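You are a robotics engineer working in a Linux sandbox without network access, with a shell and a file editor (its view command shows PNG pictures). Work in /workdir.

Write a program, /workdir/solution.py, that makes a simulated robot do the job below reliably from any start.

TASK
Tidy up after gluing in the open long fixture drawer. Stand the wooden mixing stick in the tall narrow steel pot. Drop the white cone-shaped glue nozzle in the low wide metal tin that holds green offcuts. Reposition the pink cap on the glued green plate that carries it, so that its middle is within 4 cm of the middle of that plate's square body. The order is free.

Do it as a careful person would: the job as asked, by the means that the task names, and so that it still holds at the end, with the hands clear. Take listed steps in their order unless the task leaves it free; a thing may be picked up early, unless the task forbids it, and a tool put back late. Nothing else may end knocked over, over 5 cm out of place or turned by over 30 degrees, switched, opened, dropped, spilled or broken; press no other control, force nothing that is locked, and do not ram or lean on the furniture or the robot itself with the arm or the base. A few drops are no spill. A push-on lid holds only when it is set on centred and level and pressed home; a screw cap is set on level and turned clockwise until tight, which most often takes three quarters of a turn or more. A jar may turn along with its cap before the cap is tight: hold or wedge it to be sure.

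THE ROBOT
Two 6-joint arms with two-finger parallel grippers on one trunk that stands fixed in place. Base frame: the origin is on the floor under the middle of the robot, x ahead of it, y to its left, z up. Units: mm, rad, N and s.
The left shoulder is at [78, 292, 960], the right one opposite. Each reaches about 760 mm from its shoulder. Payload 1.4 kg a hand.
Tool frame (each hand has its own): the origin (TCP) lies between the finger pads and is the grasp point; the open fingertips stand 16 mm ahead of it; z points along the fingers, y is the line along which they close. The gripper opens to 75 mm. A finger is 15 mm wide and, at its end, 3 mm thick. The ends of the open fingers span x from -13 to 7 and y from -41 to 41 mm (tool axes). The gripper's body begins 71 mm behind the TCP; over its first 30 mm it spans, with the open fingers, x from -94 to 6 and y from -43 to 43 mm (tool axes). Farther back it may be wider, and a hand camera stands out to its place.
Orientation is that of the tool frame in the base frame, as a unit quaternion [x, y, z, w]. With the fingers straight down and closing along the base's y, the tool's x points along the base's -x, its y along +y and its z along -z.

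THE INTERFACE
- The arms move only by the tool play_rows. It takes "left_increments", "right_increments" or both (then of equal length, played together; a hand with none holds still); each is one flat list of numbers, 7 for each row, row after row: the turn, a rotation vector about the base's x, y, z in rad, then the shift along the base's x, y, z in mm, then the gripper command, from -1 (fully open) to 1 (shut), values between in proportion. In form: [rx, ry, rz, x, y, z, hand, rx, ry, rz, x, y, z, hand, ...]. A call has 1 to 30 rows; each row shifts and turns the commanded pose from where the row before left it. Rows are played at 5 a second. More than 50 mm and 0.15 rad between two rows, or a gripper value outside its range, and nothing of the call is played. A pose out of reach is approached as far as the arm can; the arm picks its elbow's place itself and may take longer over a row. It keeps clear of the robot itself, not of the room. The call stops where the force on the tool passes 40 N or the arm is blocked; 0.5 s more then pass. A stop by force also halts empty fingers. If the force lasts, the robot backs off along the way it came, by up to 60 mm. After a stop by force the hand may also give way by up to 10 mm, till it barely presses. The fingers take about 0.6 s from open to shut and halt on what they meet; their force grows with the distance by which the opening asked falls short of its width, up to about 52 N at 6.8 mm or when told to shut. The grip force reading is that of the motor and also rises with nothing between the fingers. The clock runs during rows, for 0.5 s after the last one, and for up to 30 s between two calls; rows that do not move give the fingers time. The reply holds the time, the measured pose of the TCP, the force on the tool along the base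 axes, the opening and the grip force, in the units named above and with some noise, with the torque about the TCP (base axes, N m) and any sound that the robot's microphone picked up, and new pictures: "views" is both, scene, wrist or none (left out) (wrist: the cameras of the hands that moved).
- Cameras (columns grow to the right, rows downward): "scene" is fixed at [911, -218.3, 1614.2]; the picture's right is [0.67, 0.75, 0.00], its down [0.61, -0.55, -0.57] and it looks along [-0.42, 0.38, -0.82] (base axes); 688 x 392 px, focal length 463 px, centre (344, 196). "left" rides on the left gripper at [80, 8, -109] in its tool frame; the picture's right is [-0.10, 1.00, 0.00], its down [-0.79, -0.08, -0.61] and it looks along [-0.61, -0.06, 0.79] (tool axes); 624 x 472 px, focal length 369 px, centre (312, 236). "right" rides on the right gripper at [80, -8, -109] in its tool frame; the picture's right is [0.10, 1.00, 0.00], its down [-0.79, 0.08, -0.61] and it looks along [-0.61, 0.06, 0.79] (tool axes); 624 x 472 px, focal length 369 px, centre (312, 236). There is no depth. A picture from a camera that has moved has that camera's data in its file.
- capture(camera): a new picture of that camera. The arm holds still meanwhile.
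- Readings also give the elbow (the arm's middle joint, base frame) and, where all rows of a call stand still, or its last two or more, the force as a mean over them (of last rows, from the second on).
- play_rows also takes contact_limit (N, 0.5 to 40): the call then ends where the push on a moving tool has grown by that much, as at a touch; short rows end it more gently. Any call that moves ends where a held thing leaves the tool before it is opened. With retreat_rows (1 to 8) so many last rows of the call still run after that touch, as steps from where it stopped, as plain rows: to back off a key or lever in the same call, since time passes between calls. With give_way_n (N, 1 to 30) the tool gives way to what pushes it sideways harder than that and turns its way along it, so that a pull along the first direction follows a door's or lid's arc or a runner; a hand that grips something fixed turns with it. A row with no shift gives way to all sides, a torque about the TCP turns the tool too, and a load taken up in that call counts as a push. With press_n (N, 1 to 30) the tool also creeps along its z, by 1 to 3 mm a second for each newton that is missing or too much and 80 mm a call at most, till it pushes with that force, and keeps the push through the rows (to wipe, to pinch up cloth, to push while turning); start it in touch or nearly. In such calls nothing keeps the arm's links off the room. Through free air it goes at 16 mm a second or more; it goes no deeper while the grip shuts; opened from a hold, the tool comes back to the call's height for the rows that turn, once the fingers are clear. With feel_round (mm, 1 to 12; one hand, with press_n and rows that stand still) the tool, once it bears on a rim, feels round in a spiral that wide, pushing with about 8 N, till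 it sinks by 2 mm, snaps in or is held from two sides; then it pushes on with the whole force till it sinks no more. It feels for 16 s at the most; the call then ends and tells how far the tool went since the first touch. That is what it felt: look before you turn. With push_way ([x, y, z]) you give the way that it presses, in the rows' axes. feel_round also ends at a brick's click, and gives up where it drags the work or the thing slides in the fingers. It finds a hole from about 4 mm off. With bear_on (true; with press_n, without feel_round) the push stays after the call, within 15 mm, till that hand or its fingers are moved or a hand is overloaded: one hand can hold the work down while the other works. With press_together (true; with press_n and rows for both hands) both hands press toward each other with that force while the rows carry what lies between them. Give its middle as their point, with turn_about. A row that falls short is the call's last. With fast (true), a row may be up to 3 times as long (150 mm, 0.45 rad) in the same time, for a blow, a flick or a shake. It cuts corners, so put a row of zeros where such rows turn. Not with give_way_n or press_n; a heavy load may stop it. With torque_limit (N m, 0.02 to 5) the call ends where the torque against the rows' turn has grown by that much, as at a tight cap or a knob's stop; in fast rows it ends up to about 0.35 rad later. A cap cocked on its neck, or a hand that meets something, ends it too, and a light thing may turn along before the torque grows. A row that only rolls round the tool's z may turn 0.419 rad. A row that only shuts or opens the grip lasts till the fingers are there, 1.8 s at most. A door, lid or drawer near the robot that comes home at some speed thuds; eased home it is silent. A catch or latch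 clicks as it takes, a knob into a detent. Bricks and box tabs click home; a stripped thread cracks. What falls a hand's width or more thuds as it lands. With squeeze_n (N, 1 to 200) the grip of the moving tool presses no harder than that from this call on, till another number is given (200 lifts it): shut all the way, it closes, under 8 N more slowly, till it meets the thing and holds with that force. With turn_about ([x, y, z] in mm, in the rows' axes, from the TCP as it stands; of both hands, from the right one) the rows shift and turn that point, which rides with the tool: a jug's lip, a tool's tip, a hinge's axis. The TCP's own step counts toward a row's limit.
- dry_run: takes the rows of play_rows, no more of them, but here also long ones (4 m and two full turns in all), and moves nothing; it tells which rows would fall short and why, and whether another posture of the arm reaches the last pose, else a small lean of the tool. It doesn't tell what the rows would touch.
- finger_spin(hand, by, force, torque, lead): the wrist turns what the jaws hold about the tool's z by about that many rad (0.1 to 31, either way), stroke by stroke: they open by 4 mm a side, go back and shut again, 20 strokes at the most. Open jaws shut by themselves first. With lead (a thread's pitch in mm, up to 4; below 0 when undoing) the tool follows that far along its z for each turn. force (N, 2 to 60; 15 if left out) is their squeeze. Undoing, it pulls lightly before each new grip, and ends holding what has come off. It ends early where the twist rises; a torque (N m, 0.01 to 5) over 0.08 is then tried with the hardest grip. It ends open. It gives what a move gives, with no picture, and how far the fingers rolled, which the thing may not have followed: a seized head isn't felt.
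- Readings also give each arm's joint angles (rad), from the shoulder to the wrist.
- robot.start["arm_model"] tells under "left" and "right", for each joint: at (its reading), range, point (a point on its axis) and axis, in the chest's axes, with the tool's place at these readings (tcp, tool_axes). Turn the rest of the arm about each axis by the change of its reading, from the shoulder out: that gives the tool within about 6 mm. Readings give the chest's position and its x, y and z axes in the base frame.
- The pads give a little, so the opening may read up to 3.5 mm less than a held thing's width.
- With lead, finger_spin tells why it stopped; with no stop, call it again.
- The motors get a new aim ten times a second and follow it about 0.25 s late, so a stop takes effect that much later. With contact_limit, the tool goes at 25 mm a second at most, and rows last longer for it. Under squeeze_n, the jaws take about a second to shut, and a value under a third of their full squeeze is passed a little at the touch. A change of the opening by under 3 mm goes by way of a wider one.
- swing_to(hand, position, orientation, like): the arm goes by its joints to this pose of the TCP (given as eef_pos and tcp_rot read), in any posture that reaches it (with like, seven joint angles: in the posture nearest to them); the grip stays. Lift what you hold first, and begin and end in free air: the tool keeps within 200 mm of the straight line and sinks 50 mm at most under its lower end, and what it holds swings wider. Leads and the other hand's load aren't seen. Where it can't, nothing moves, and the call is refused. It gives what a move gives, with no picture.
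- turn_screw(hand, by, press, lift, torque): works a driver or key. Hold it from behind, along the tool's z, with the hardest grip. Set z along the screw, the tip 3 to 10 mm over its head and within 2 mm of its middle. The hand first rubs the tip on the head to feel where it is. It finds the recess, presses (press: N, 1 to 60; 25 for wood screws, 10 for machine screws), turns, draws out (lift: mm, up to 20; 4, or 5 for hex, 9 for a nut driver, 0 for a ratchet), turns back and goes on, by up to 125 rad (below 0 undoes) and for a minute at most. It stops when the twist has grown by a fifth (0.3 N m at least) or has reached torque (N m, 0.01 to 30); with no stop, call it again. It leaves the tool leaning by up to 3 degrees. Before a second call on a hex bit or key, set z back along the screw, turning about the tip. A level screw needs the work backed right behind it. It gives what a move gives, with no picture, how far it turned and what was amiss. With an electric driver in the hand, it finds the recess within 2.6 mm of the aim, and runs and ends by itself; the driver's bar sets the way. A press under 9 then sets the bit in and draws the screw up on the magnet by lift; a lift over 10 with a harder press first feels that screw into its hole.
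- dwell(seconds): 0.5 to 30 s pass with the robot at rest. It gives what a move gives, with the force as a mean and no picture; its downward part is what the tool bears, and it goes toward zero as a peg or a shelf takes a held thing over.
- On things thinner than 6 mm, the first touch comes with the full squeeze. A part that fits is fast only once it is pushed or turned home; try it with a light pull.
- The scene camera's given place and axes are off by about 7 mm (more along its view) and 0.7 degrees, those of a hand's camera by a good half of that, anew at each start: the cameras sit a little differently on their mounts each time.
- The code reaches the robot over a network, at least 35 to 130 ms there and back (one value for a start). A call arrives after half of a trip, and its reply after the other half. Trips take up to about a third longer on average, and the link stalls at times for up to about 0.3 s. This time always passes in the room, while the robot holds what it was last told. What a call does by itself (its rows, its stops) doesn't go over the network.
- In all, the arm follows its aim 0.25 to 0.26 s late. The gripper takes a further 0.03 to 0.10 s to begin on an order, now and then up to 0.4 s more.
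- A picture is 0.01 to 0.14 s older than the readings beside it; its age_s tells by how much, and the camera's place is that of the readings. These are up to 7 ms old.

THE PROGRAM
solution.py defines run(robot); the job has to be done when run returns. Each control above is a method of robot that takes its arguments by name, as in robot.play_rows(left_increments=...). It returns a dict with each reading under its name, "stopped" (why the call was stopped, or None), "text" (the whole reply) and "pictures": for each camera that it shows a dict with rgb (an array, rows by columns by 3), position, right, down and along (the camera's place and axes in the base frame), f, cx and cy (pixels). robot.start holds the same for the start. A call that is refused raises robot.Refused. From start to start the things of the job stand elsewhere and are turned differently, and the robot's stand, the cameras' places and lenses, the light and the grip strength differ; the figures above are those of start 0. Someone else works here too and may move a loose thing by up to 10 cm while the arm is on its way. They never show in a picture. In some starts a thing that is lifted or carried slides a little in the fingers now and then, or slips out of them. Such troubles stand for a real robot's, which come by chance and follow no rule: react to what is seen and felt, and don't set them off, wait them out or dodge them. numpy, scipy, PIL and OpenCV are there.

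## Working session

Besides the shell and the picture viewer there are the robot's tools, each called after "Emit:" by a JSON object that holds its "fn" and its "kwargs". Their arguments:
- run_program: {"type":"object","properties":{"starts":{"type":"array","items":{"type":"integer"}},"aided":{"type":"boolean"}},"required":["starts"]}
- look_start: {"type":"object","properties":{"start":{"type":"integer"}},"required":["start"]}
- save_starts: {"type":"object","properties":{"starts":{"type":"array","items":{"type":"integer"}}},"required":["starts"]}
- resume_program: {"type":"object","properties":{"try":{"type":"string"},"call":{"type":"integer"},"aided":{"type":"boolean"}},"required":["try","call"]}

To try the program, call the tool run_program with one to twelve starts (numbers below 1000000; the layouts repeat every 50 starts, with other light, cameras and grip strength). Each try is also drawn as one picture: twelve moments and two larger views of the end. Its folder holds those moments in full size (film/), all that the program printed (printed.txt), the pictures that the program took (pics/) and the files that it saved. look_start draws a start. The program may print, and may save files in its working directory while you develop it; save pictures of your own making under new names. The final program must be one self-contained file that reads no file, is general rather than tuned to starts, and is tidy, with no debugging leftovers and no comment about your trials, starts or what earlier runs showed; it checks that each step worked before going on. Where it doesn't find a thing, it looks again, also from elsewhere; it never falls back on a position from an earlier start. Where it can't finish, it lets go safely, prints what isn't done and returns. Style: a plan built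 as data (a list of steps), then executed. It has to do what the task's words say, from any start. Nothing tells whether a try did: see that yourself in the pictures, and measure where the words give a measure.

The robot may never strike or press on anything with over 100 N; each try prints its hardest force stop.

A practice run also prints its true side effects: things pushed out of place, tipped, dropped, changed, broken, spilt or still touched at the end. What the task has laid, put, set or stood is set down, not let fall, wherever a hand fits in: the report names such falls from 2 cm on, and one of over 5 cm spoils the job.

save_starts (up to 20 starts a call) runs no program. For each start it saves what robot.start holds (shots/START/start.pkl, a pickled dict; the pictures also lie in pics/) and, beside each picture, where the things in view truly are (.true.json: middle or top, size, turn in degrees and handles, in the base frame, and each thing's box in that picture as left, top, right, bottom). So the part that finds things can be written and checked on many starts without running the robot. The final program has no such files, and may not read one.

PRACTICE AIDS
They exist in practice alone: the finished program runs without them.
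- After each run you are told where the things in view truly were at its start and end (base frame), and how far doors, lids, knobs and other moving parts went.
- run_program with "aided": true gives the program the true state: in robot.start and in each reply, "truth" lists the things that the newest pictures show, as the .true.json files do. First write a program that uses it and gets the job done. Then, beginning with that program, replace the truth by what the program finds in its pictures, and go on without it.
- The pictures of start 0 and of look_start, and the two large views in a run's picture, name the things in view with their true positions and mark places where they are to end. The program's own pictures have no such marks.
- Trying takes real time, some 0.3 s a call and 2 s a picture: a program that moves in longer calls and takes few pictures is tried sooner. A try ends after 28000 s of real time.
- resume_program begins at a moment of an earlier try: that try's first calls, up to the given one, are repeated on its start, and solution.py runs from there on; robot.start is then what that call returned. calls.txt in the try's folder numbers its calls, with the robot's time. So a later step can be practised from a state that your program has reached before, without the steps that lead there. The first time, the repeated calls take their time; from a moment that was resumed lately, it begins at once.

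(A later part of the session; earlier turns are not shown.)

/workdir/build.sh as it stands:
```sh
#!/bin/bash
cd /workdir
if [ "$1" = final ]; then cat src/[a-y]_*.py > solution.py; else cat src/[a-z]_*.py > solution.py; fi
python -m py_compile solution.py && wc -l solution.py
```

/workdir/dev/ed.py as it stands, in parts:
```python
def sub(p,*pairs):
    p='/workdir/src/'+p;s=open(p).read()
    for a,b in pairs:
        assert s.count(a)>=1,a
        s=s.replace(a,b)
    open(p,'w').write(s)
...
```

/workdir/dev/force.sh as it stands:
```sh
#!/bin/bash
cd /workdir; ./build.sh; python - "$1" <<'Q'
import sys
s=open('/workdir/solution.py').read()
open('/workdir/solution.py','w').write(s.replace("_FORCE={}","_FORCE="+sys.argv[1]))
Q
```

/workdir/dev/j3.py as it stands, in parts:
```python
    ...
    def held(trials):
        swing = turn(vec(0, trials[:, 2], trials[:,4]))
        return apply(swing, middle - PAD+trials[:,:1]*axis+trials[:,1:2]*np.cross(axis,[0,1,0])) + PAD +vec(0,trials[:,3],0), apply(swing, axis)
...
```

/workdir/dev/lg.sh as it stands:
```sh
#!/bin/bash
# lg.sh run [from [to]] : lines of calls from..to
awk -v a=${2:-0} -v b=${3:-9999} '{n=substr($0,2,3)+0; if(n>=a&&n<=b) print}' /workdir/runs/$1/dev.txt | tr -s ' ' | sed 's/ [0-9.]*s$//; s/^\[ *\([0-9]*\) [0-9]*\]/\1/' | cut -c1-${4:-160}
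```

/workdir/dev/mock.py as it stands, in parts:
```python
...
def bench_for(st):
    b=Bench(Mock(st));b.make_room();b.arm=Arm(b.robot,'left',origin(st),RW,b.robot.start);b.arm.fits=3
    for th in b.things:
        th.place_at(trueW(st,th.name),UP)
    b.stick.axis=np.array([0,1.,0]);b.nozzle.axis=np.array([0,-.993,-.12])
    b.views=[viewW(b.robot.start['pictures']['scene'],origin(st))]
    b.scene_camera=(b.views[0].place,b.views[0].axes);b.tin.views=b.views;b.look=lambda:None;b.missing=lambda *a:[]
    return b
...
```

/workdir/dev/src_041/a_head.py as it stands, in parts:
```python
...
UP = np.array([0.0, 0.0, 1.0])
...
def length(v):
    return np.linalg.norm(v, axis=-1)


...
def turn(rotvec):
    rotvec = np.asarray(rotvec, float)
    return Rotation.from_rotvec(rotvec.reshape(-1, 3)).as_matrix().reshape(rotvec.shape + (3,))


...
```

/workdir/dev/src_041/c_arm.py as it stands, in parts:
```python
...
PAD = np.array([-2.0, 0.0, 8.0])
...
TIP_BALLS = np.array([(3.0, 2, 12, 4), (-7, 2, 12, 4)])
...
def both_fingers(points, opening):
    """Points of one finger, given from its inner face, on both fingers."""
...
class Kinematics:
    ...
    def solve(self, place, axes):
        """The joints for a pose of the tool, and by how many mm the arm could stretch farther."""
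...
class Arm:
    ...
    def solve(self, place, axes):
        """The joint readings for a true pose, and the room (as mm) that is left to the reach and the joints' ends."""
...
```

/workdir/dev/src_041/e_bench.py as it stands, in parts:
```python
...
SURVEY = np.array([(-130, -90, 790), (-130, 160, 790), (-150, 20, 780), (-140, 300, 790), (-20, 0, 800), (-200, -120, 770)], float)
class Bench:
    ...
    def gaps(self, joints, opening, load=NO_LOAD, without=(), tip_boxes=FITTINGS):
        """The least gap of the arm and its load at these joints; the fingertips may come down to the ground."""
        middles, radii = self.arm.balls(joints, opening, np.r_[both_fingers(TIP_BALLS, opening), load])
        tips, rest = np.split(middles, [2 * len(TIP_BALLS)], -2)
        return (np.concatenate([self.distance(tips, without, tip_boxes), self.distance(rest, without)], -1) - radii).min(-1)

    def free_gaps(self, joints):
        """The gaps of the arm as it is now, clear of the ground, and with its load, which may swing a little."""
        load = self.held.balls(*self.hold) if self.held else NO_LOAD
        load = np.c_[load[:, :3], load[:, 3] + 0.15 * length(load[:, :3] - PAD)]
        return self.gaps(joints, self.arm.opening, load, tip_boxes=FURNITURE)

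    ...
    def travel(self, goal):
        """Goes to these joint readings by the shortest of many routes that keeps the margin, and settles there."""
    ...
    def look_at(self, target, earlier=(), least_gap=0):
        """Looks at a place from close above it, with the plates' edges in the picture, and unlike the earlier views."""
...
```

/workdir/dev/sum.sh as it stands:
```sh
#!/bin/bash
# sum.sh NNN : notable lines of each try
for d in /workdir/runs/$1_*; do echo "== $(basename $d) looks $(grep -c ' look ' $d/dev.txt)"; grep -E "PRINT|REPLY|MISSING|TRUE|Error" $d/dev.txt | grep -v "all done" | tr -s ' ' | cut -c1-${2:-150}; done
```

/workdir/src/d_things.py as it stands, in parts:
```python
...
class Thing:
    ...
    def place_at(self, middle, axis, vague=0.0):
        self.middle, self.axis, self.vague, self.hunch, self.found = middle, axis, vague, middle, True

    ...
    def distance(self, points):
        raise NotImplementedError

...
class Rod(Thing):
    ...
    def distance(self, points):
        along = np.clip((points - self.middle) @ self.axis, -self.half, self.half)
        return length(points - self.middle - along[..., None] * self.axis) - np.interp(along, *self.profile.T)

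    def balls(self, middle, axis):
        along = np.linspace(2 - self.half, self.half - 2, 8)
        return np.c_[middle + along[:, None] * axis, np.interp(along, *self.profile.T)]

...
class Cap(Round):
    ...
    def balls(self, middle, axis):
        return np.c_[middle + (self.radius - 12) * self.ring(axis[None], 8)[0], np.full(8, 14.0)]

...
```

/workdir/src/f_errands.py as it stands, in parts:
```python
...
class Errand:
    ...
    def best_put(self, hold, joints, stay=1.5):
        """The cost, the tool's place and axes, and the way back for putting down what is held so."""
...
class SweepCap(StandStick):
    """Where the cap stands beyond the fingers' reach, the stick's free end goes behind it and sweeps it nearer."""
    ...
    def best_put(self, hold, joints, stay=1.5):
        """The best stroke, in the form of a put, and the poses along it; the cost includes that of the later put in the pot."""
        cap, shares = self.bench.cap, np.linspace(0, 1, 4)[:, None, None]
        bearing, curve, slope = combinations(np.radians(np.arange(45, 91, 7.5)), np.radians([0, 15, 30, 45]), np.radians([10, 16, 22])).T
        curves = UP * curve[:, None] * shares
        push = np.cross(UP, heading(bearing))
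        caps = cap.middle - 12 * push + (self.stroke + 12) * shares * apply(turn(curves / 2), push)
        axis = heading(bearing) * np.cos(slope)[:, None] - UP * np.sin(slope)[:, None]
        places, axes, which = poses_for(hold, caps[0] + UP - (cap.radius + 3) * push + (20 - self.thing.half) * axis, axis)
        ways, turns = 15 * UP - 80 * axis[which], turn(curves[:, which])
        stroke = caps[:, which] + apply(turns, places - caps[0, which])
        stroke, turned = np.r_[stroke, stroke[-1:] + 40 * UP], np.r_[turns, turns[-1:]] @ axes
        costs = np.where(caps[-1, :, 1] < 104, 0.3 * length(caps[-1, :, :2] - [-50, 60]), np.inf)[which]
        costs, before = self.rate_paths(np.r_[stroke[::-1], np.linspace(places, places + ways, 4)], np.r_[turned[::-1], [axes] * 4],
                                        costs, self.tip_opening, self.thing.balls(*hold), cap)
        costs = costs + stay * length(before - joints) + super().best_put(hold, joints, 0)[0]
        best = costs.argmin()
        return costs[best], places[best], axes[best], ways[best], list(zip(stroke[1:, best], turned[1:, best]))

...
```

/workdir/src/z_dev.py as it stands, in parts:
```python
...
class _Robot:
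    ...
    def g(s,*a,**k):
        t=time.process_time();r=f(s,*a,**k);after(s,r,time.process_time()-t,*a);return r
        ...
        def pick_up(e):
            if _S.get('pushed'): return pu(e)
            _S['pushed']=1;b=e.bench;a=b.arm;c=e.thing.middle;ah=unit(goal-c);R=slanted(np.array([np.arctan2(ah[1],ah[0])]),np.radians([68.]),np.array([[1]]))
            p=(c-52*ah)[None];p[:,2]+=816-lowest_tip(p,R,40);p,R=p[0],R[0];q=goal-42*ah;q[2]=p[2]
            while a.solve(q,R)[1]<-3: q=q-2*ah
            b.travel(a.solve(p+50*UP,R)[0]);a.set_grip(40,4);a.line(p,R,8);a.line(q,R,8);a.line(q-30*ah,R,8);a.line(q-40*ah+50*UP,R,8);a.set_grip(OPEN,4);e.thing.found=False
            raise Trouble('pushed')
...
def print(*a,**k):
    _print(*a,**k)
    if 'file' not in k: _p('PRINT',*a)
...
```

```bash
cd /workdir && dev/sum.sh 042 130 | grep -v "no room to take" | grep -v TRUE; cat dev/sw.py; sed -n 1,200p dev/mock.py
```

```text
== 042_start451 looks 20
[ 59 199] PRINT set the pink cap on the plate's middle: pushed
== 042_start458 looks 31
[ 49 177] PRINT set the pink cap on the plate's middle: pushed
[ 80 260] MISSING ['pink cap']
[ 86 281] MISSING ['pink cap']
== 042_start464 looks 30
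[ 51 185] PRINT set the pink cap on the plate's middle: pushed
== 042_start473 looks 40
[ 59 202] PRINT set the pink cap on the plate's middle: pushed
[ 96 295] MISSING ['pink cap']
[104 322] PRINT sweep the pink cap within reach: there is no clear way for the arm
[109 338] PRINT sweep the pink cap within reach: there is no clear way for the arm
[116 371] MISSING ['pink cap']
[122 392] MISSING ['pink cap']
== 042_start476 looks 31
[ 45 174] PRINT set the pink cap on the plate's middle: pushed
[ 81 258] MISSING ['pink cap']
[ 89 297] MISSING ['pink cap']
from mock import *
for st in map(int,sys.argv[1:]):
  for xy in ((40,78),(33,80),(12,67),(30,45),(55,70),(5,95)):
    b=bench_for(st);b.nozzle.middle=None;b.cap.place_at(np.array([*xy,815.]),UP);e=SweepCap(b,b.stick,b.pot);c=CentreCap(b,b.cap)
    cc=lambda:c.rate(*c.grasps()[:4],OPEN)[0].min()
    s='st %d %s cap %.0f'%(st,xy,cc());t=time.process_time()
    try:
        p,R,way,hold=e.best_grasp(1);q,room=b.arm.solve(p,R);s+=' | grasp %.0f/%.0f ang %.0f'%(b.gaps(q,26,without=[b.stick]),room,np.degrees(np.arccos(hold[1][2])))
        b.held,b.hold=b.stick,hold;cost,P,Q,way,stroke=e.best_put(hold,q)
        ps=[(P,Q)]+stroke;qs,rooms=b.arm.solve(np.array([x[0] for x in ps]),np.array([x[1] for x in ps]));g=b.gaps(qs,8,b.stick.balls(*hold),[b.cap])
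        a=Q@hold[1];pe,Re=stroke[-2];ae=Re@hold[1];end=pe+Re@hold[0]+55*ae+38.5*unit(np.cross(UP,ae))
        b.cap.place_at(np.r_[end[:2],815],UP)
        s+=' | %s z%s bear %.0f->%.0f slope %.0f gap %.0f room %.0f pot %.0f | end %s cap %.0f'%(P.round(),Q[:,2].round(1),np.degrees(np.arctan2(a[1],a[0])),np.degrees(np.arctan2(ae[1],ae[0])),np.degrees(-np.arcsin(a[2])),g.min(),rooms.min(),StandStick.best_put(e,hold,q,0)[0],end[:2].round(),cc())
    except Trouble as x: s+=' '+str(x)
    print(s,'%.0fs'%(time.process_time()-t),flush=True)
from lib import *
import time
class Mock:
    def __init__(s,st):
        s.start=start(st);s.r=dict(s.start);s.rows=0
    def play_rows(s,left_increments=None,right_increments=None,**k):
        for side,inc in(('left',left_increments),('right',right_increments)):
            if inc is None: continue
            p,R=read_pose(s.r,side);rows=np.reshape(inc,(-1,7));assert len(rows)<=30
            for row in rows:
                assert length(row[:3])<.15 and length(row[3:6])<50,row
                R=turn(row[:3])@R;p=p+row[3:6];s.rows+=1
            s.r[side+'_eef_pos']=p;s.r['text']='';s.r['stopped']=None;s.r[side+'_tcp_rot']=Rotation.from_matrix(R).as_quat();s.r[side+'_finger_force']=0;s.r[side+'_width']=(1-row[6])/2*75 if row[6]<1 else s.w
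        return dict(s.r)
    def capture(s,camera): return dict(s.r)
def bench_for(st):
    b=Bench(Mock(st));b.make_room();b.arm=Arm(b.robot,'left',origin(st),RW,b.robot.start);b.arm.fits=3
    for th in b.things:
        th.place_at(trueW(st,th.name),UP)
    b.stick.axis=np.array([0,1.,0]);b.nozzle.axis=np.array([0,-.993,-.12])
    b.views=[viewW(b.robot.start['pictures']['scene'],origin(st))]
    b.scene_camera=(b.views[0].place,b.views[0].axes);b.tin.views=b.views;b.look=lambda:None;b.missing=lambda *a:[]
    return b
if __name__=='__main__':
  for st in map(int,sys.argv[1:]):
    b=bench_for(st);b.arm.settle=lambda *a,**k:0;b.look_at(SURVEY[0]);out=[]
    for e,w in [(DropNozzle(b,b.nozzle,b.tin),20),(CentreCap(b,b.cap),71),(StandStick(b,b.stick,b.pot),8)]:
        b.robot.w=w;e.fills_grip=lambda:bool(b.held)
        try:
            p,R,way,hold=e.best_grasp(1);q,room=b.arm.solve(p,R);gap=b.gaps(q,e.opening,without=[e.thing])
            e.pick_up();P,Q,way=e.choose_put(False);q2,room2=b.arm.solve(P,Q)
            out.append('%s %.0f/%.0f %.0f/%.0f'%(e.thing.name[-3:],gap,room,b.gaps(q2,e.release,without=[e.thing]),room2)+" y%.1f"%abs(unit(P+way-b.scene_camera[0])@Q[:,1])*(w==8));e.carry_out()
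        except Trouble as x: out.append(str(x));b.held=None
    print(st,*out,sep=' | ',flush=True)
```

```bash
cd /workdir && ./build.sh && cat > dev/sw2.py <<'Q'
from mock import *
for st in map(int,sys.argv[1:]):
  for xy in ((38,85),(33,62),(45,75)):
    b=bench_for(st);b.arm.settle=lambda *a,**k:0;b.nozzle.middle=None;b.cap.place_at(np.array([*xy,815.]),UP);e=SweepCap(b,b.stick,b.pot)
    b.robot.w=8;e.fills_grip=lambda:bool(b.held)
    s='st %d %s'%(st,xy);t=time.process_time()
    try:
        b.look_at(SURVEY[0]);e.pick_up();fails=0
        for k in range(5):
            cost,P,Q,way,stroke=e.best_put(b.hold,b.arm.wanted);q=b.arm.solve(P+way,Q)[0]
            try: b.travel(q)
            except NoRoom: fails+=1
            b.look_at([b.cap.middle,b.pot.middle][k%2])
        ps=[(P,Q)]+stroke;qs,rooms=b.arm.solve(np.array([x[0] for x in ps]),np.array([x[1] for x in ps]));g=b.gaps(qs,8,b.stick.balls(*b.hold),[b.cap])
        s+=' hover %s free %.1f last free %.1f fails %d gap %.0f room %.0f cost %.0f'%((P+way).round(),b.free_gaps(q),b.free_gaps(qs[-1]),fails,g.min(),rooms.min(),cost)
    except Trouble as x: s+=' '+str(x)
    print(s,'%.0fs'%(time.process_time()-t),flush=True)
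Q
cd dev; export OMP_NUM_THREADS=1 OPENBLAS_NUM_THREADS=1; (python sw2.py 1 23 > /tmp/a.txt 2>&1 &  python sw2.py 14 13 > /tmp/b.txt 2>&1; wait); cat /tmp/a.txt /tmp/b.txt
```

```text
1648 solution.py
st 1 (38, 85) hover [  7. -90. 864.] free 2.7 last free 3.3 fails 0 gap 6 room 6 cost 29 6s
st 1 (33, 62) hover [   2. -113.  864.] free 3.1 last free 3.3 fails 0 gap 6 room 19 cost 17 6s
st 1 (45, 75) hover [  13. -101.  864.] free 2.2 last free 3.3 fails 0 gap 6 room 12 cost 24 7s
st 23 (38, 85) hover [  7. -90. 864.] free 2.7 last free 3.3 fails 0 gap 6 room 24 cost 23 8s
st 23 (33, 62) hover [ -20. -107.  865.] free 6.8 last free 4.1 fails 0 gap 7 room 23 cost 16 6s
st 23 (45, 75) hover [  14. -100.  864.] free 2.2 last free 3.3 fails 0 gap 6 room 20 cost 23 7s
st 14 (38, 85) hover [ 11. -89. 865.] free 2.7 last free 3.4 fails 0 gap 7 room 31 cost 23 8s
st 14 (33, 62) hover [  26. -119.  866.] free 2.2 last free 3.3 fails 0 gap 7 room 28 cost 16 12s
st 14 (45, 75) hover [ 18. -99. 865.] free 2.2 last free 3.4 fails 0 gap 7 room 33 cost 22 10s
st 13 (38, 85) hover [-15. -90. 868.] free 4.6 last free 4.1 fails 0 gap 7 room 45 cost 20 9s
st 13 (33, 62) hover [ -20. -113.  868.] free 6.8 last free 4.1 fails 0 gap 7 room 52 cost 15 11s
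st 13 (45, 75) hover [  16. -105.  869.] free 2.2 last free 3.3 fails 0 gap 7 room 34 cost 20 11s
```

```bash
cd /workdir && cat > dev/sw3.py <<'Q'
from mock import *
def parts(b,q):
    load=b.held.balls(*b.hold);load=np.c_[load[:,:3],load[:,3]+.15*length(load[:,:3]-PAD)]
    m,r=b.arm.balls(q,8,np.r_[both_fingers(TIP_BALLS,8),load]);d=b.distance(m)-r
    return [(int(i),m[i].round().tolist(),round(float(r[i])),round(float(d[i]))) for i in np.argsort(d)[:4]]
for st in map(int,sys.argv[1:]):
  for xy in ((38,85),(33,62)):
    b=bench_for(st);b.arm.settle=lambda *a,**k:0;b.nozzle.middle=None;b.cap.place_at(np.array([*xy,815.]),UP);e=SweepCap(b,b.stick,b.pot)
    b.robot.w=8;e.fills_grip=lambda:bool(b.held)
    b.look_at(SURVEY[0]);e.pick_up()
    cost,P,Q,way,stroke=e.best_put(b.hold,b.arm.wanted);q=b.arm.solve(P+way,Q)[0]
    print(st,xy,parts(b,q));print('   last',parts(b,b.arm.solve(*stroke[-1])[0]))
Q
cd dev; export OMP_NUM_THREADS=1 OPENBLAS_NUM_THREADS=1; python sw3.py 23 13
```

```text
23 (38, 85) [(11, [61.0, 9.0, 842.0], 22, 3), (10, [53.0, -10.0, 845.0], 18, 4), (9, [46.0, -29.0, 849.0], 15, 8), (8, [38.0, -48.0, 853.0], 12, 15)]
   last [(11, [14.0, 112.0, 853.0], 22, 3), (10, [16.0, 92.0, 856.0], 18, 10), (9, [19.0, 72.0, 860.0], 15, 17), (4, [32.0, -30.0, 878.0], 9, 20)]
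23 (33, 62) [(11, [46.0, -16.0, 842.0], 22, 7), (10, [36.0, -34.0, 845.0], 18, 14), (9, [26.0, -52.0, 849.0], 15, 24), (8, [15.0, -69.0, 853.0], 12, 35)]
   last [(11, [5.0, 92.0, 853.0], 22, 4), (10, [10.0, 73.0, 856.0], 18, 10), (4, [42.0, -46.0, 878.0], 9, 10), (9, [15.0, 53.0, 860.0], 15, 17)]
13 (38, 85) [(11, [51.0, 7.0, 842.0], 22, 5), (10, [41.0, -11.0, 845.0], 18, 10), (9, [31.0, -29.0, 849.0], 15, 19), (8, [20.0, -46.0, 853.0], 12, 31)]
   last [(11, [10.0, 115.0, 853.0], 22, 4), (4, [47.0, -23.0, 878.0], 9, 5), (10, [15.0, 96.0, 856.0], 18, 10), (2, [44.0, 5.0, 877.0], 4, 13)]
13 (33, 62) [(10, [61.0, -30.0, 845.0], 18, 2), (9, [55.0, -50.0, 849.0], 15, 3), (11, [66.0, -10.0, 842.0], 22, 3), (8, [50.0, -70.0, 853.0], 12, 5)]
   last [(11, [5.0, 86.0, 853.0], 22, 3), (4, [42.0, -53.0, 878.0], 9, 10), (10, [11.0, 66.0, 856.0], 18, 10), (9, [16.0, 46.0, 860.0], 15, 17)]
```

```bash
cd /workdir && cat dev/ed.py && cd dev && sed -i 's/^    b.robot.w=8;e.fills/    b.pot.place_at(np.array([-165,-145,797.]),UP);b.robot.w=8;e.fills/' sw2.py && export OMP_NUM_THREADS=1 OPENBLAS_NUM_THREADS=1 && (python sw2.py 1 23 > /tmp/a.txt 2>&1 &  python sw2.py 14 13 > /tmp/b.txt 2>&1; wait); cat /tmp/a.txt /tmp/b.txt
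python - <<'Q'
from ed import *
sub('f_errands.py',("ways, turns = 15 * UP - 80 * axis[which], turn(curves[:, which])","ways, turns = (15 * UP + 20 * push - 100 * axis)[which], turn(curves[:, which])"))
Q
../build.sh; (python sw2.py 1 23 > /tmp/a.txt 2>&1 &  python sw2.py 14 13 > /tmp/b.txt 2>&1; wait); cat /tmp/a.txt /tmp/b.txt
```

```text
def sub(p,*pairs):
    p='/workdir/src/'+p;s=open(p).read()
    for a,b in pairs:
        assert s.count(a)>=1,a
        s=s.replace(a,b)
    open(p,'w').write(s)
def between(p,a,b):
    s=open('/workdir/src/'+p).read();i=s.index(a);return s[i:s.index(b,i)]
st 1 (38, 85) hover [  5. -97. 865.] free 2.7 last free 3.3 fails 0 gap 7 room 11 cost 29 9s
st 1 (33, 62) hover [ -20. -107.  865.] free 6.8 last free 4.1 fails 0 gap 7 room 12 cost 19 5s
st 1 (45, 75) hover [  13. -101.  864.] free 2.2 last free 3.3 fails 0 gap 6 room 12 cost 24 7s
st 23 (38, 85) hover [  7. -90. 864.] free 2.7 last free 3.3 fails 0 gap 6 room 24 cost 22 8s
st 23 (33, 62) hover [ -20. -107.  865.] free 6.8 last free 4.1 fails 0 gap 7 room 23 cost 16 6s
st 23 (45, 75) hover [  14. -100.  864.] free 2.2 last free 3.3 fails 0 gap 6 room 20 cost 22 7s
st 14 (38, 85) hover [ 11. -89. 865.] free 2.7 last free 3.4 fails 0 gap 7 room 31 cost 21 8s
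st 14 (33, 62) hover [  26. -119.  866.] free 2.2 last free 3.3 fails 0 gap 7 room 28 cost 16 13s
st 14 (45, 75) hover [ 18. -99. 865.] free 2.2 last free 3.4 fails 0 gap 7 room 33 cost 20 10s
st 13 (38, 85) hover [-15. -90. 868.] free 4.6 last free 4.1 fails 0 gap 7 room 45 cost 19 9s
st 13 (33, 62) hover [  28. -121.  869.] free 2.2 last free 3.3 fails 0 gap 7 room 52 cost 14 13s
st 13 (45, 75) hover [  16. -105.  869.] free 2.2 last free 3.3 fails 0 gap 7 room 34 cost 19 12s
1648 solution.py
st 1 (38, 85) hover [ -21. -107.  868.] free 11.5 last free 3.3 fails 0 gap 7 room 11 cost 29 6s
st 1 (33, 62) hover [ -47. -114.  869.] free 21.7 last free 4.1 fails 0 gap 7 room 12 cost 19 5s
st 1 (45, 75) hover [ -13. -111.  867.] free 6.4 last free 3.3 fails 0 gap 6 room 12 cost 24 5s
st 23 (38, 85) hover [ -19. -100.  867.] free 11.5 last free 3.3 fails 0 gap 6 room 24 cost 21 5s
st 23 (33, 62) hover [ -47. -114.  869.] free 21.7 last free 4.1 fails 0 gap 7 room 23 cost 15 6s
st 23 (45, 75) hover [ -12. -110.  867.] free 6.4 last free 3.3 fails 0 gap 6 room 20 cost 22 5s
st 14 (38, 85) hover [ -15. -100.  869.] free 11.5 last free 3.4 fails 0 gap 7 room 31 cost 21 6s
st 14 (33, 62) hover [   2. -133.  870.] free 6.9 last free 3.3 fails 0 gap 7 room 28 cost 16 7s
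st 14 (45, 75) hover [  -8. -110.  869.] free 6.4 last free 3.4 fails 0 gap 7 room 33 cost 20 6s
st 13 (38, 85) hover [-42. -97. 872.] free 17.0 last free 4.1 fails 0 gap 7 room 45 cost 19 9s
st 13 (33, 62) hover [   3. -134.  872.] free 6.9 last free 3.3 fails 0 gap 7 room 52 cost 14 8s
st 13 (45, 75) hover [ -10. -116.  873.] free 6.4 last free 3.3 fails 0 gap 7 room 34 cost 19 8s
```

```bash
cd /workdir/dev && cat sh.py | head -40; python sh.py 042_start473 36 36s
```

```text
from lib import *
L=loadlog(sys.argv[1]);ims=[]
for a in sys.argv[2:]:
    im=draw(L[int(a.rstrip('s'))],int(a.endswith('s')));cv2.putText(im,a,(5,20),0,.7,(255,0,0),2);ims.append(im[:392,:624] if not a.endswith('s') else im[:,40:664])
save(grid(ims,2 if len(ims)<5 else 3))
```

View /workdir/dev/a.png

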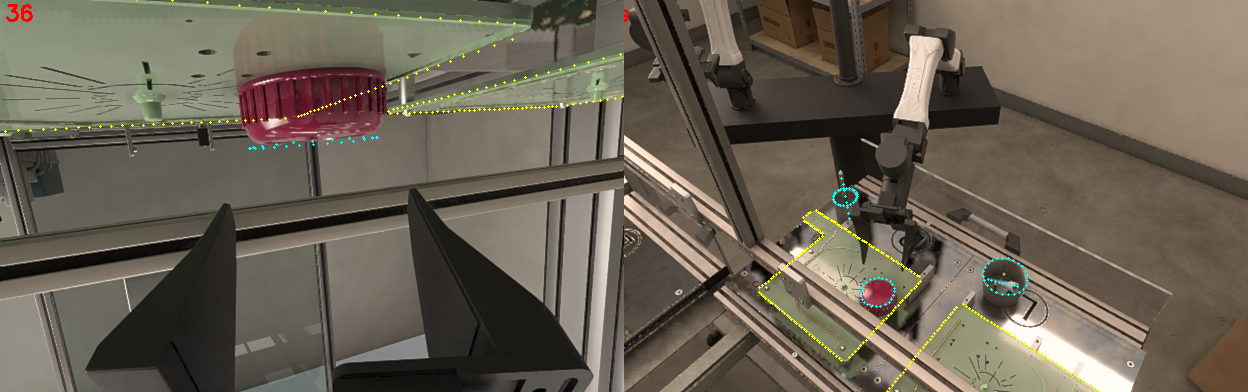

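```bash
cd /workdir/dev && export OMP_NUM_THREADS=1 OPENBLAS_NUM_THREADS=1; (python mock.py 1 3 8 > /tmp/a.txt 2>&1 &  python mock.py 13 20 28 > /tmp/b.txt 2>&1; wait); cat /tmp/a.txt /tmp/b.txt; cd ..; dev/force.sh "{'push':[(40,78),(35,62),(38,85)]}"
```

```text
1 | zle 15/49 12/53 | cap 12/32 13/25 | ick 5/30 28/35 y0.6
3 | zle 15/51 12/65 | cap 12/44 13/30 | ick 5/35 33/36 y0.6
8 | zle 15/51 18/65 | cap 12/49 13/30 | ick 6/37 32/54 y0.6
13 | zle 16/100 14/161 | cap 15/95 16/74 | ick 10/45 31/53 y0.5
20 | zle 15/57 16/85 | cap 14/44 16/33 | ick 8/40 15/62 y0.6
28 | zle 16/78 14/94 | cap 15/90 16/73 | ick 9/63 24/44 y0.7
1648 solution.py
```

Emit:
{"fn": "run_program", "kwargs": {"starts": [451,471,501,478], "aided": true}}

```text
start 451: the program ran to its end; ended at 430 s after 149 calls; force stops 0; side effects: none; picture: runs/043_start451/film.png
truly, at the start (base frame, mm): mixing stick middle [588.0, -15.0, 808.0], turned -45.0 degrees; stick pot middle [489.0, 0.0, 797.0], turned -139.0 degrees; glue nozzle middle [551.0, 125.0, 767.0], turned -45.0 degrees; scrap tin middle [734.0, 338.0, 785.0], turned -35.0 degrees; pink cap middle [724.0, 97.0, 815.0], turned -45.0 degrees; glued right-hand green plate middle [689.0, -22.0, 805.0], turned -45.0 degrees
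truly, at the end (base frame, mm): mixing stick middle [491.0, 4.0, 839.0], turned 2.0 degrees; stick pot middle [489.0, 0.0, 797.0], turned -139.0 degrees; glue nozzle middle [733.0, 338.0, 789.0], turned -50.0 degrees; scrap tin middle [734.0, 338.0, 785.0], turned -35.0 degrees; pink cap middle [709.0, 14.0, 815.0], turned -43.0 degrees; glued right-hand green plate middle [689.0, -22.0, 805.0], turned -45.0 degrees; long fixture drawer middle [733.0, 209.0, 752.0], slid to 419.9 (shut 0.0, open 420.0); sprue offcut middle [749.0, 328.0, 779.0], turned -35.0 degrees; glued left-hand green plate middle [984.0, 272.0, 805.0], turned -45.0 degrees
truly, parts that move: long fixture drawer slides from 0 (shut) to 420 (open) mm: 420 at the start, 419.9 to 420 on the way, 419.9 at the end
set the pink cap on the plate's middle: pushed
set the pink cap on the plate's middle: there is no room to take the pink cap and put it down
set the pink cap on the plate's middle: there is no room to take the pink cap and put it down
set the pink cap on the plate's middle: there is no room to take the pink cap and put it down
all done

start 471: the program ran to its end; ended at 426 s after 150 calls; force stops 0; side effects: none; picture: runs/043_start471/film.png
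truly, at the start (base frame, mm): mixing stick middle [588.0, -15.0, 808.0], turned -45.0 degrees; stick pot middle [470.0, 14.0, 797.0], turned 103.0 degrees; glue nozzle middle [551.0, 125.0, 767.0], turned -45.0 degrees; scrap tin middle [771.0, 333.0, 785.0], turned 178.0 degrees; pink cap middle [724.0, 97.0, 815.0], turned -45.0 degrees; glued right-hand green plate middle [689.0, -23.0, 805.0], turned -45.0 degrees
truly, at the end (base frame, mm): mixing stick middle [468.0, -3.0, 831.0], turned -4.0 degrees; stick pot middle [470.0, 14.0, 797.0], turned 103.0 degrees; glue nozzle middle [768.0, 334.0, 789.0], turned -49.0 degrees; scrap tin middle [771.0, 333.0, 785.0], turned 178.0 degrees; pink cap middle [717.0, 14.0, 815.0], turned -49.0 degrees; glued right-hand green plate middle [690.0, -23.0, 805.0], turned -45.0 degrees; long fixture drawer middle [733.0, 209.0, 752.0], slid to 420.0 (shut 0.0, open 420.0); sprue offcut middle [780.0, 317.0, 779.0], turned 178.0 degrees; glued left-hand green plate middle [984.0, 271.0, 805.0], turned -45.0 degrees; rubber stamp middle [265.0, -640.0, 799.0], turned -40.0 degrees
truly, parts that move: long fixture drawer slides from 0 (shut) to 420 (open) mm: 420 at the start, 419.9 to 420 on the way, 420 at the end
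set the pink cap on the plate's middle: pushed
set the pink cap on the plate's middle: there is no room to take the pink cap and put it down
set the pink cap on the plate's middle: there is no room to take the pink cap and put it down
set the pink cap on the plate's middle: there is no room to take the pink cap and put it down
all done

start 501: the program ran to its end; ended at 459 s after 157 calls; force stops 0; side effects: none; picture: runs/043_start501/film.png
truly, at the start (base frame, mm): mixing stick middle [588.0, -15.0, 808.0], turned -45.0 degrees; stick pot middle [489.0, 0.0, 797.0], turned -139.0 degrees; glue nozzle middle [551.0, 125.0, 767.0], turned -45.0 degrees; scrap tin middle [734.0, 338.0, 785.0], turned -35.0 degrees; pink cap middle [724.0, 97.0, 815.0], turned -45.0 degrees; glued right-hand green plate middle [689.0, -23.0, 805.0], turned -45.0 degrees; short fixture drawer middle [591.0, -533.0, 750.0], slid to 0.0 (shut 0.0, open 420.0)
truly, at the end (base frame, mm): mixing stick middle [491.0, 1.0, 839.0], turned 98.0 degrees; stick pot middle [489.0, 0.0, 797.0], turned -139.0 degrees; glue nozzle middle [735.0, 337.0, 789.0], turned -7.0 degrees; scrap tin middle [734.0, 338.0, 785.0], turned -35.0 degrees; pink cap middle [705.0, 13.0, 815.0], turned -36.0 degrees; glued right-hand green plate middle [690.0, -23.0, 805.0], turned -45.0 degrees; long fixture drawer middle [733.0, 209.0, 752.0], slid to 420.0 (shut 0.0, open 420.0); sprue offcut middle [718.0, 330.0, 779.0], turned -35.0 degrees; sprue offcut middle [749.0, 328.0, 779.0], turned -35.0 degrees; sprue offcut middle [735.0, 357.0, 779.0], turned -35.0 degrees; short fixture drawer middle [591.0, -533.0, 750.0], slid to 0.0 (shut 0.0, open 420.0); glued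 left-hand green plate middle [984.0, 272.0, 805.0], turned -45.0 degrees
truly, parts that move: short fixture drawer slides from 0 (shut) to 420 (open) mm: 0 at the start, 0 to 0 on the way, 0 at the end; long fixture drawer slides from 0 (shut) to 420 (open) mm: 420 at the start, 420 to 420 on the way, 420 at the end
set the pink cap on the plate's middle: pushed
set the pink cap on the plate's middle: there is no room to take the pink cap and put it down
set the pink cap on the plate's middle: there is no room to take the pink cap and put it down
set the pink cap on the plate's middle: there is no room to take the pink cap and put it down
all done

start 478: the program ran to its end; ended at 292 s after 106 calls; force stops 0; side effects: none; picture: runs/043_start478/film.png
truly, at the start (base frame, mm): mixing stick middle [482.0, 20.0, 808.0], turned -45.0 degrees; stick pot middle [371.0, 48.0, 797.0], turned -58.0 degrees; glue nozzle middle [445.0, 160.0, 767.0], turned -45.0 degrees; scrap tin middle [595.0, 308.0, 785.0], turned -103.0 degrees; pink cap middle [618.0, 132.0, 815.0], turned -45.0 degrees; glued right-hand green plate middle [583.0, 13.0, 805.0], turned -45.0 degrees; short fixture drawer middle [485.0, -498.0, 750.0], slid to 0.0 (shut 0.0, open 420.0); glued left-hand green plate middle [594.0, -571.0, 805.0], turned -45.0 degrees; sprue offcut middle [581.0, 320.0, 779.0], turned -103.0 degrees; sprue offcut middle [591.0, 290.0, 779.0], turned -103.0 degrees; sprue offcut middle [612.0, 313.0, 779.0], turned -103.0 degrees; long fixture drawer middle [627.0, 244.0, 752.0], slid to 420.0 (shut 0.0, open 420.0)
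truly, at the end (base frame, mm): mixing stick middle [375.0, 27.0, 831.0], turned 7.0 degrees; stick pot middle [375.0, 44.0, 797.0], turned -58.0 degrees; glue nozzle middle [597.0, 304.0, 789.0], turned -66.0 degrees; scrap tin middle [599.0, 303.0, 785.0], turned -102.0 degrees; pink cap middle [619.0, 40.0, 815.0], turned -71.0 degrees; glued right-hand green plate middle [589.0, 9.0, 805.0], turned -45.0 degrees; sprue offcut middle [595.0, 286.0, 779.0], turned -102.0 degrees; long fixture drawer middle [631.0, 240.0, 752.0], slid to 414.2 (shut 0.0, open 420.0); sprue offcut middle [585.0, 315.0, 779.0], turned -102.0 degrees; sprue offcut middle [617.0, 309.0, 779.0], turned -102.0 degrees; short fixture drawer middle [485.0, -498.0, 750.0], slid to 0.0 (shut 0.0, open 420.0); glued left-hand green plate middle [594.0, -571.0, 805.0], turned -45.0 degrees; glued left-hand green plate middle [882.0, 303.0, 805.0], turned -45.0 degrees
truly, parts that move: short fixture drawer slides from 0 (shut) to 420 (open) mm: 0 at the start, 0 to 0 on the way, 0 at the end; long fixture drawer slides from 0 (shut) to 420 (open) mm: 420 at the start, 414.2 to 420 on the way, 414.2 at the end
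set the pink cap on the plate's middle: pushed
all done
```

```bash
cd /workdir; dev/sum.sh 043 140 | grep -v "no room to take"; dev/lg.sh 043_start478 40 106 150 | grep -v search_
```

```text
== 043_start451 looks 30
[ 51 197] TRUE moved pink cap [-60.1 70.4 815. ] -> [-14.9 80.3 815. ] [0. 0. 1.]
[ 54 202] PRINT set the pink cap on the plate's middle: pushed
[ 88 281] TRUE moved mixing stick [ -76.4 -104.2 808. ] -> [ -72.8 -103.5 809. ] [-0. -1. -0.]
[ 97 299] TRUE moved pink cap [-15.6 81. 815. ] -> [-31.1 81. 815. ] [0. 0. 1.]
[ 98 301] TRUE moved pink cap [-31.1 81. 815. ] -> [-55.9 77.5 815. ] [0. 0. 1.]
[ 99 303] TRUE moved pink cap [-55.9 77.5 815. ] -> [-75. 71.1 815. ] [0. 0. 1.]
[130 387] TRUE moved pink cap [-74.3 70.4 815. ] -> [-71.4 69. 815. ] [0. 0. 1.]
== 043_start471 looks 30
[ 54 182] TRUE moved pink cap [-60.1 70.4 815. ] -> [ 21.2 79.6 815. ] [0. 0. 1.]
[ 57 189] PRINT set the pink cap on the plate's middle: pushed
[ 86 261] TRUE moved mixing stick [ -77.1 -104.9 808. ] -> [ -72.8 -104.9 809. ] [-0. -1. 0.]
[ 94 278] TRUE moved pink cap [ 21.2 81. 815. ] -> [ 7.1 81. 815. ] [0. 0. 1.]
[ 95 280] TRUE moved pink cap [ 7.1 81. 815. ] -> [-13.4 78.9 815. ] [0. 0. 1.]
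[ 96 282] TRUE moved pink cap [-13.4 78.9 815. ] -> [-38.9 74.7 815. ] [0. 0. 1.]
[133 387] TRUE moved pink cap [-41. 74. 815.] -> [-36.1 71.8 815. ] [0. 0. 1.]
== 043_start478 looks 18
[ 6 25] TRUE moved pink cap [-59.8 70.2 815. ] -> [ -3.2 49. 815. ] [0. 0. 1.]
[ 43 151] TRUE moved mixing stick [ -76.8 -105.1 808. ] -> [ -70.4 -104.4 808. ] [-0. -1. 0.]
[ 43 151] TRUE moved stick pot [-175.1 -163.8 797. ] -> [-169.4 -163.8 797. ] [0. 0. 1.]
[ 43 151] TRUE moved glue nozzle [-201.9 177. 789. ] -> [-196.3 177. 789. ] [-0.3 -0.8 -0.6]
[ 43 151] TRUE moved scrap tin [-200.5 178.4 785. ] -> [-194.9 178.4 785. ] [0. 0. 1.]
[ 43 151] TRUE moved pink cap [ -3.2 49. 815. ] -> [ 35.6 78. 815. ] [0. 0. 1.]
[ 46 156] PRINT set the pink cap on the plate's middle: pushed
[ 88 248] TRUE moved mixing stick [ -70.4 -104.4 808. ] -> [ -66.9 -103.7 809. ] [-0. -1. -0.]
== 043_start501 looks 30
[ 50 200] TRUE moved pink cap [-60.1 70.4 815. ] -> [ -7.8 83.1 815. ] [0. 0. 1.]
[ 53 206] PRINT set the pink cap on the plate's middle: pushed
[ 96 303] TRUE moved pink cap [ -7.8 84.6 815. ] -> [-25.5 83.9 815. ] [0. 0. 1.]
[ 97 305] TRUE moved pink cap [-25.5 83.9 815. ] -> [-49.5 81. 815. ] [0. 0. 1.]
[ 98 307] TRUE moved pink cap [-49.5 81. 815. ] -> [-72.8 76.1 815. ] [0. 0. 1.]
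43 TRUE moved mixing stick [ -76.8 -105.1 808. ] -> [ -70.4 -104.4 808. ] [-0. -1. 0.]
43 TRUE moved stick pot [-175.1 -163.8 797. ] -> [-169.4 -163.8 797. ] [0. 0. 1.]
43 TRUE moved glue nozzle [-201.9 177. 789. ] -> [-196.3 177. 789. ] [-0.3 -0.8 -0.6]
43 TRUE moved scrap tin [-200.5 178.4 785. ] -> [-194.9 178.4 785. ] [0. 0. 1.]
43 TRUE moved pink cap [ -3.2 49. 815. ] -> [ 35.6 78. 815. ] [0. 0. 1.]
43 miss [-0.4 0.3 -1. -2.7 0.1 0.6] [ 8.8 7. 12.5]
44 miss [ 0.3 -0.2 0.8 1.1 0.2 -0.6] [-4.9 -4.1 -6.5]
45 miss [ 0.2 -0.1 0.4 1.1 0.5 -0.4] [-4. -2.2 -5.4]
46 PRINT set the pink cap on the plate's middle: pushed
49 look 9 sup 61 fits 10 [-79 40 875]
52 look 10 sup 78 fits 11 [-45 63 887]
52 grasp [ 21.8 77.3 822.4] z [0.78, 0.14, -0.62] y [-0.17, 0.98, 0.0] hold [ 0.7 -0. 11.1] gap 9 room 13
54 look 11 sup 62 fits 12 [-22 69 865]
54 grasp [ 24.8 78.5 822.4] z [0.78, 0.14, -0.62] y [-0.17, 0.98, 0.0] hold [ 0.7 -0. 11.1] gap 7 room 15
59 miss [-0. 0.1 0.3 -0.6 0.2 0.2] [-0.1 0.6 -1.2]
61 grip 0 -> 71.9
63 put [ -8.2 3.8 823.4] z [0.78, 0.11, -0.62] axis [-0.0, 0.0, 1.0] gap 16 room 76
65 look 12 sup 68 fits 13 [ -8 5 860]
65 put [ -8.2 3.8 823.4] z [0.78, 0.11, -0.62] axis [-0.0, 0.0, 1.0] gap 16 room 76
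70 miss [ 0. -0.1 0.3 -0.4 0.1 0.1] [0.1 0.2 0.7]
74 grip 0 -> 0.0
77 look 13 sup 66 fits 14 [-46 -47 919]
77 grasp [ -78.3 -147.8 817.4] z [0.17, 0.0, -0.98] y [0.98, 0.01, 0.17] hold [40. 0. 10.] gap 9 room 54
80 look 14 sup 44 fits 15 [ -84 -149 880]
80 grasp [ -78.2 -144.5 817.4] z [0.17, -0.0, -0.98] y [0.98, -0.01, 0.17] hold [40. -0. 10.] gap 9 room 51
85 miss [ 0.2 0.2 0.8 -1.1 0.2 0.2] [-0.2 -0.9 -4.3]
88 TRUE moved mixing stick [ -70.4 -104.4 808. ] -> [ -66.9 -103.7 809. ] [-0. -1. -0.]
88 grip 0 -> 7.1
89 miss [-0.1 -0.6 -0.9 1. -0.6 -0.1] [ 1.5 -1.1 7.9]
90 put [-173.8 -166.9 881.1] z [0.79, -0.59, -0.15] axis [-0.11, 0.11, -0.99] gap 32 room 72
93 measure_hold mixing stick 1 0.58 err [ 0.9 -2. -4. ] 1deg
93 look 15 sup 0 fits 15 [-158 -179 971]
93 put [-173.8 -166.9 881.1] z [0.79, -0.59, -0.15] axis [-0.11, 0.11, -0.99] gap 32 room 71
97 miss [ 0. -0.4 0. 0.7 0.5 -0.2] [0.3 0.7 0.5]
100 grip 0 -> 0.0
104 look 16 sup 98 fits 16 [-217 -118 940]
104 is_in_vessel mixing stick 2 0.73 err [-3.8 -0.9 -3. ] 4deg
106 look 17 sup 89 fits 17 [-136 26 902]
106 PRINT all done
106 maxrss 403
```

```bash
cd /workdir && ./build.sh && grep -n "_FORCE={" solution.py && rm -rf dev/src_043 && cp -r src dev/src_043
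```

```text
1648 solution.py
1609:_FORCE={}
```

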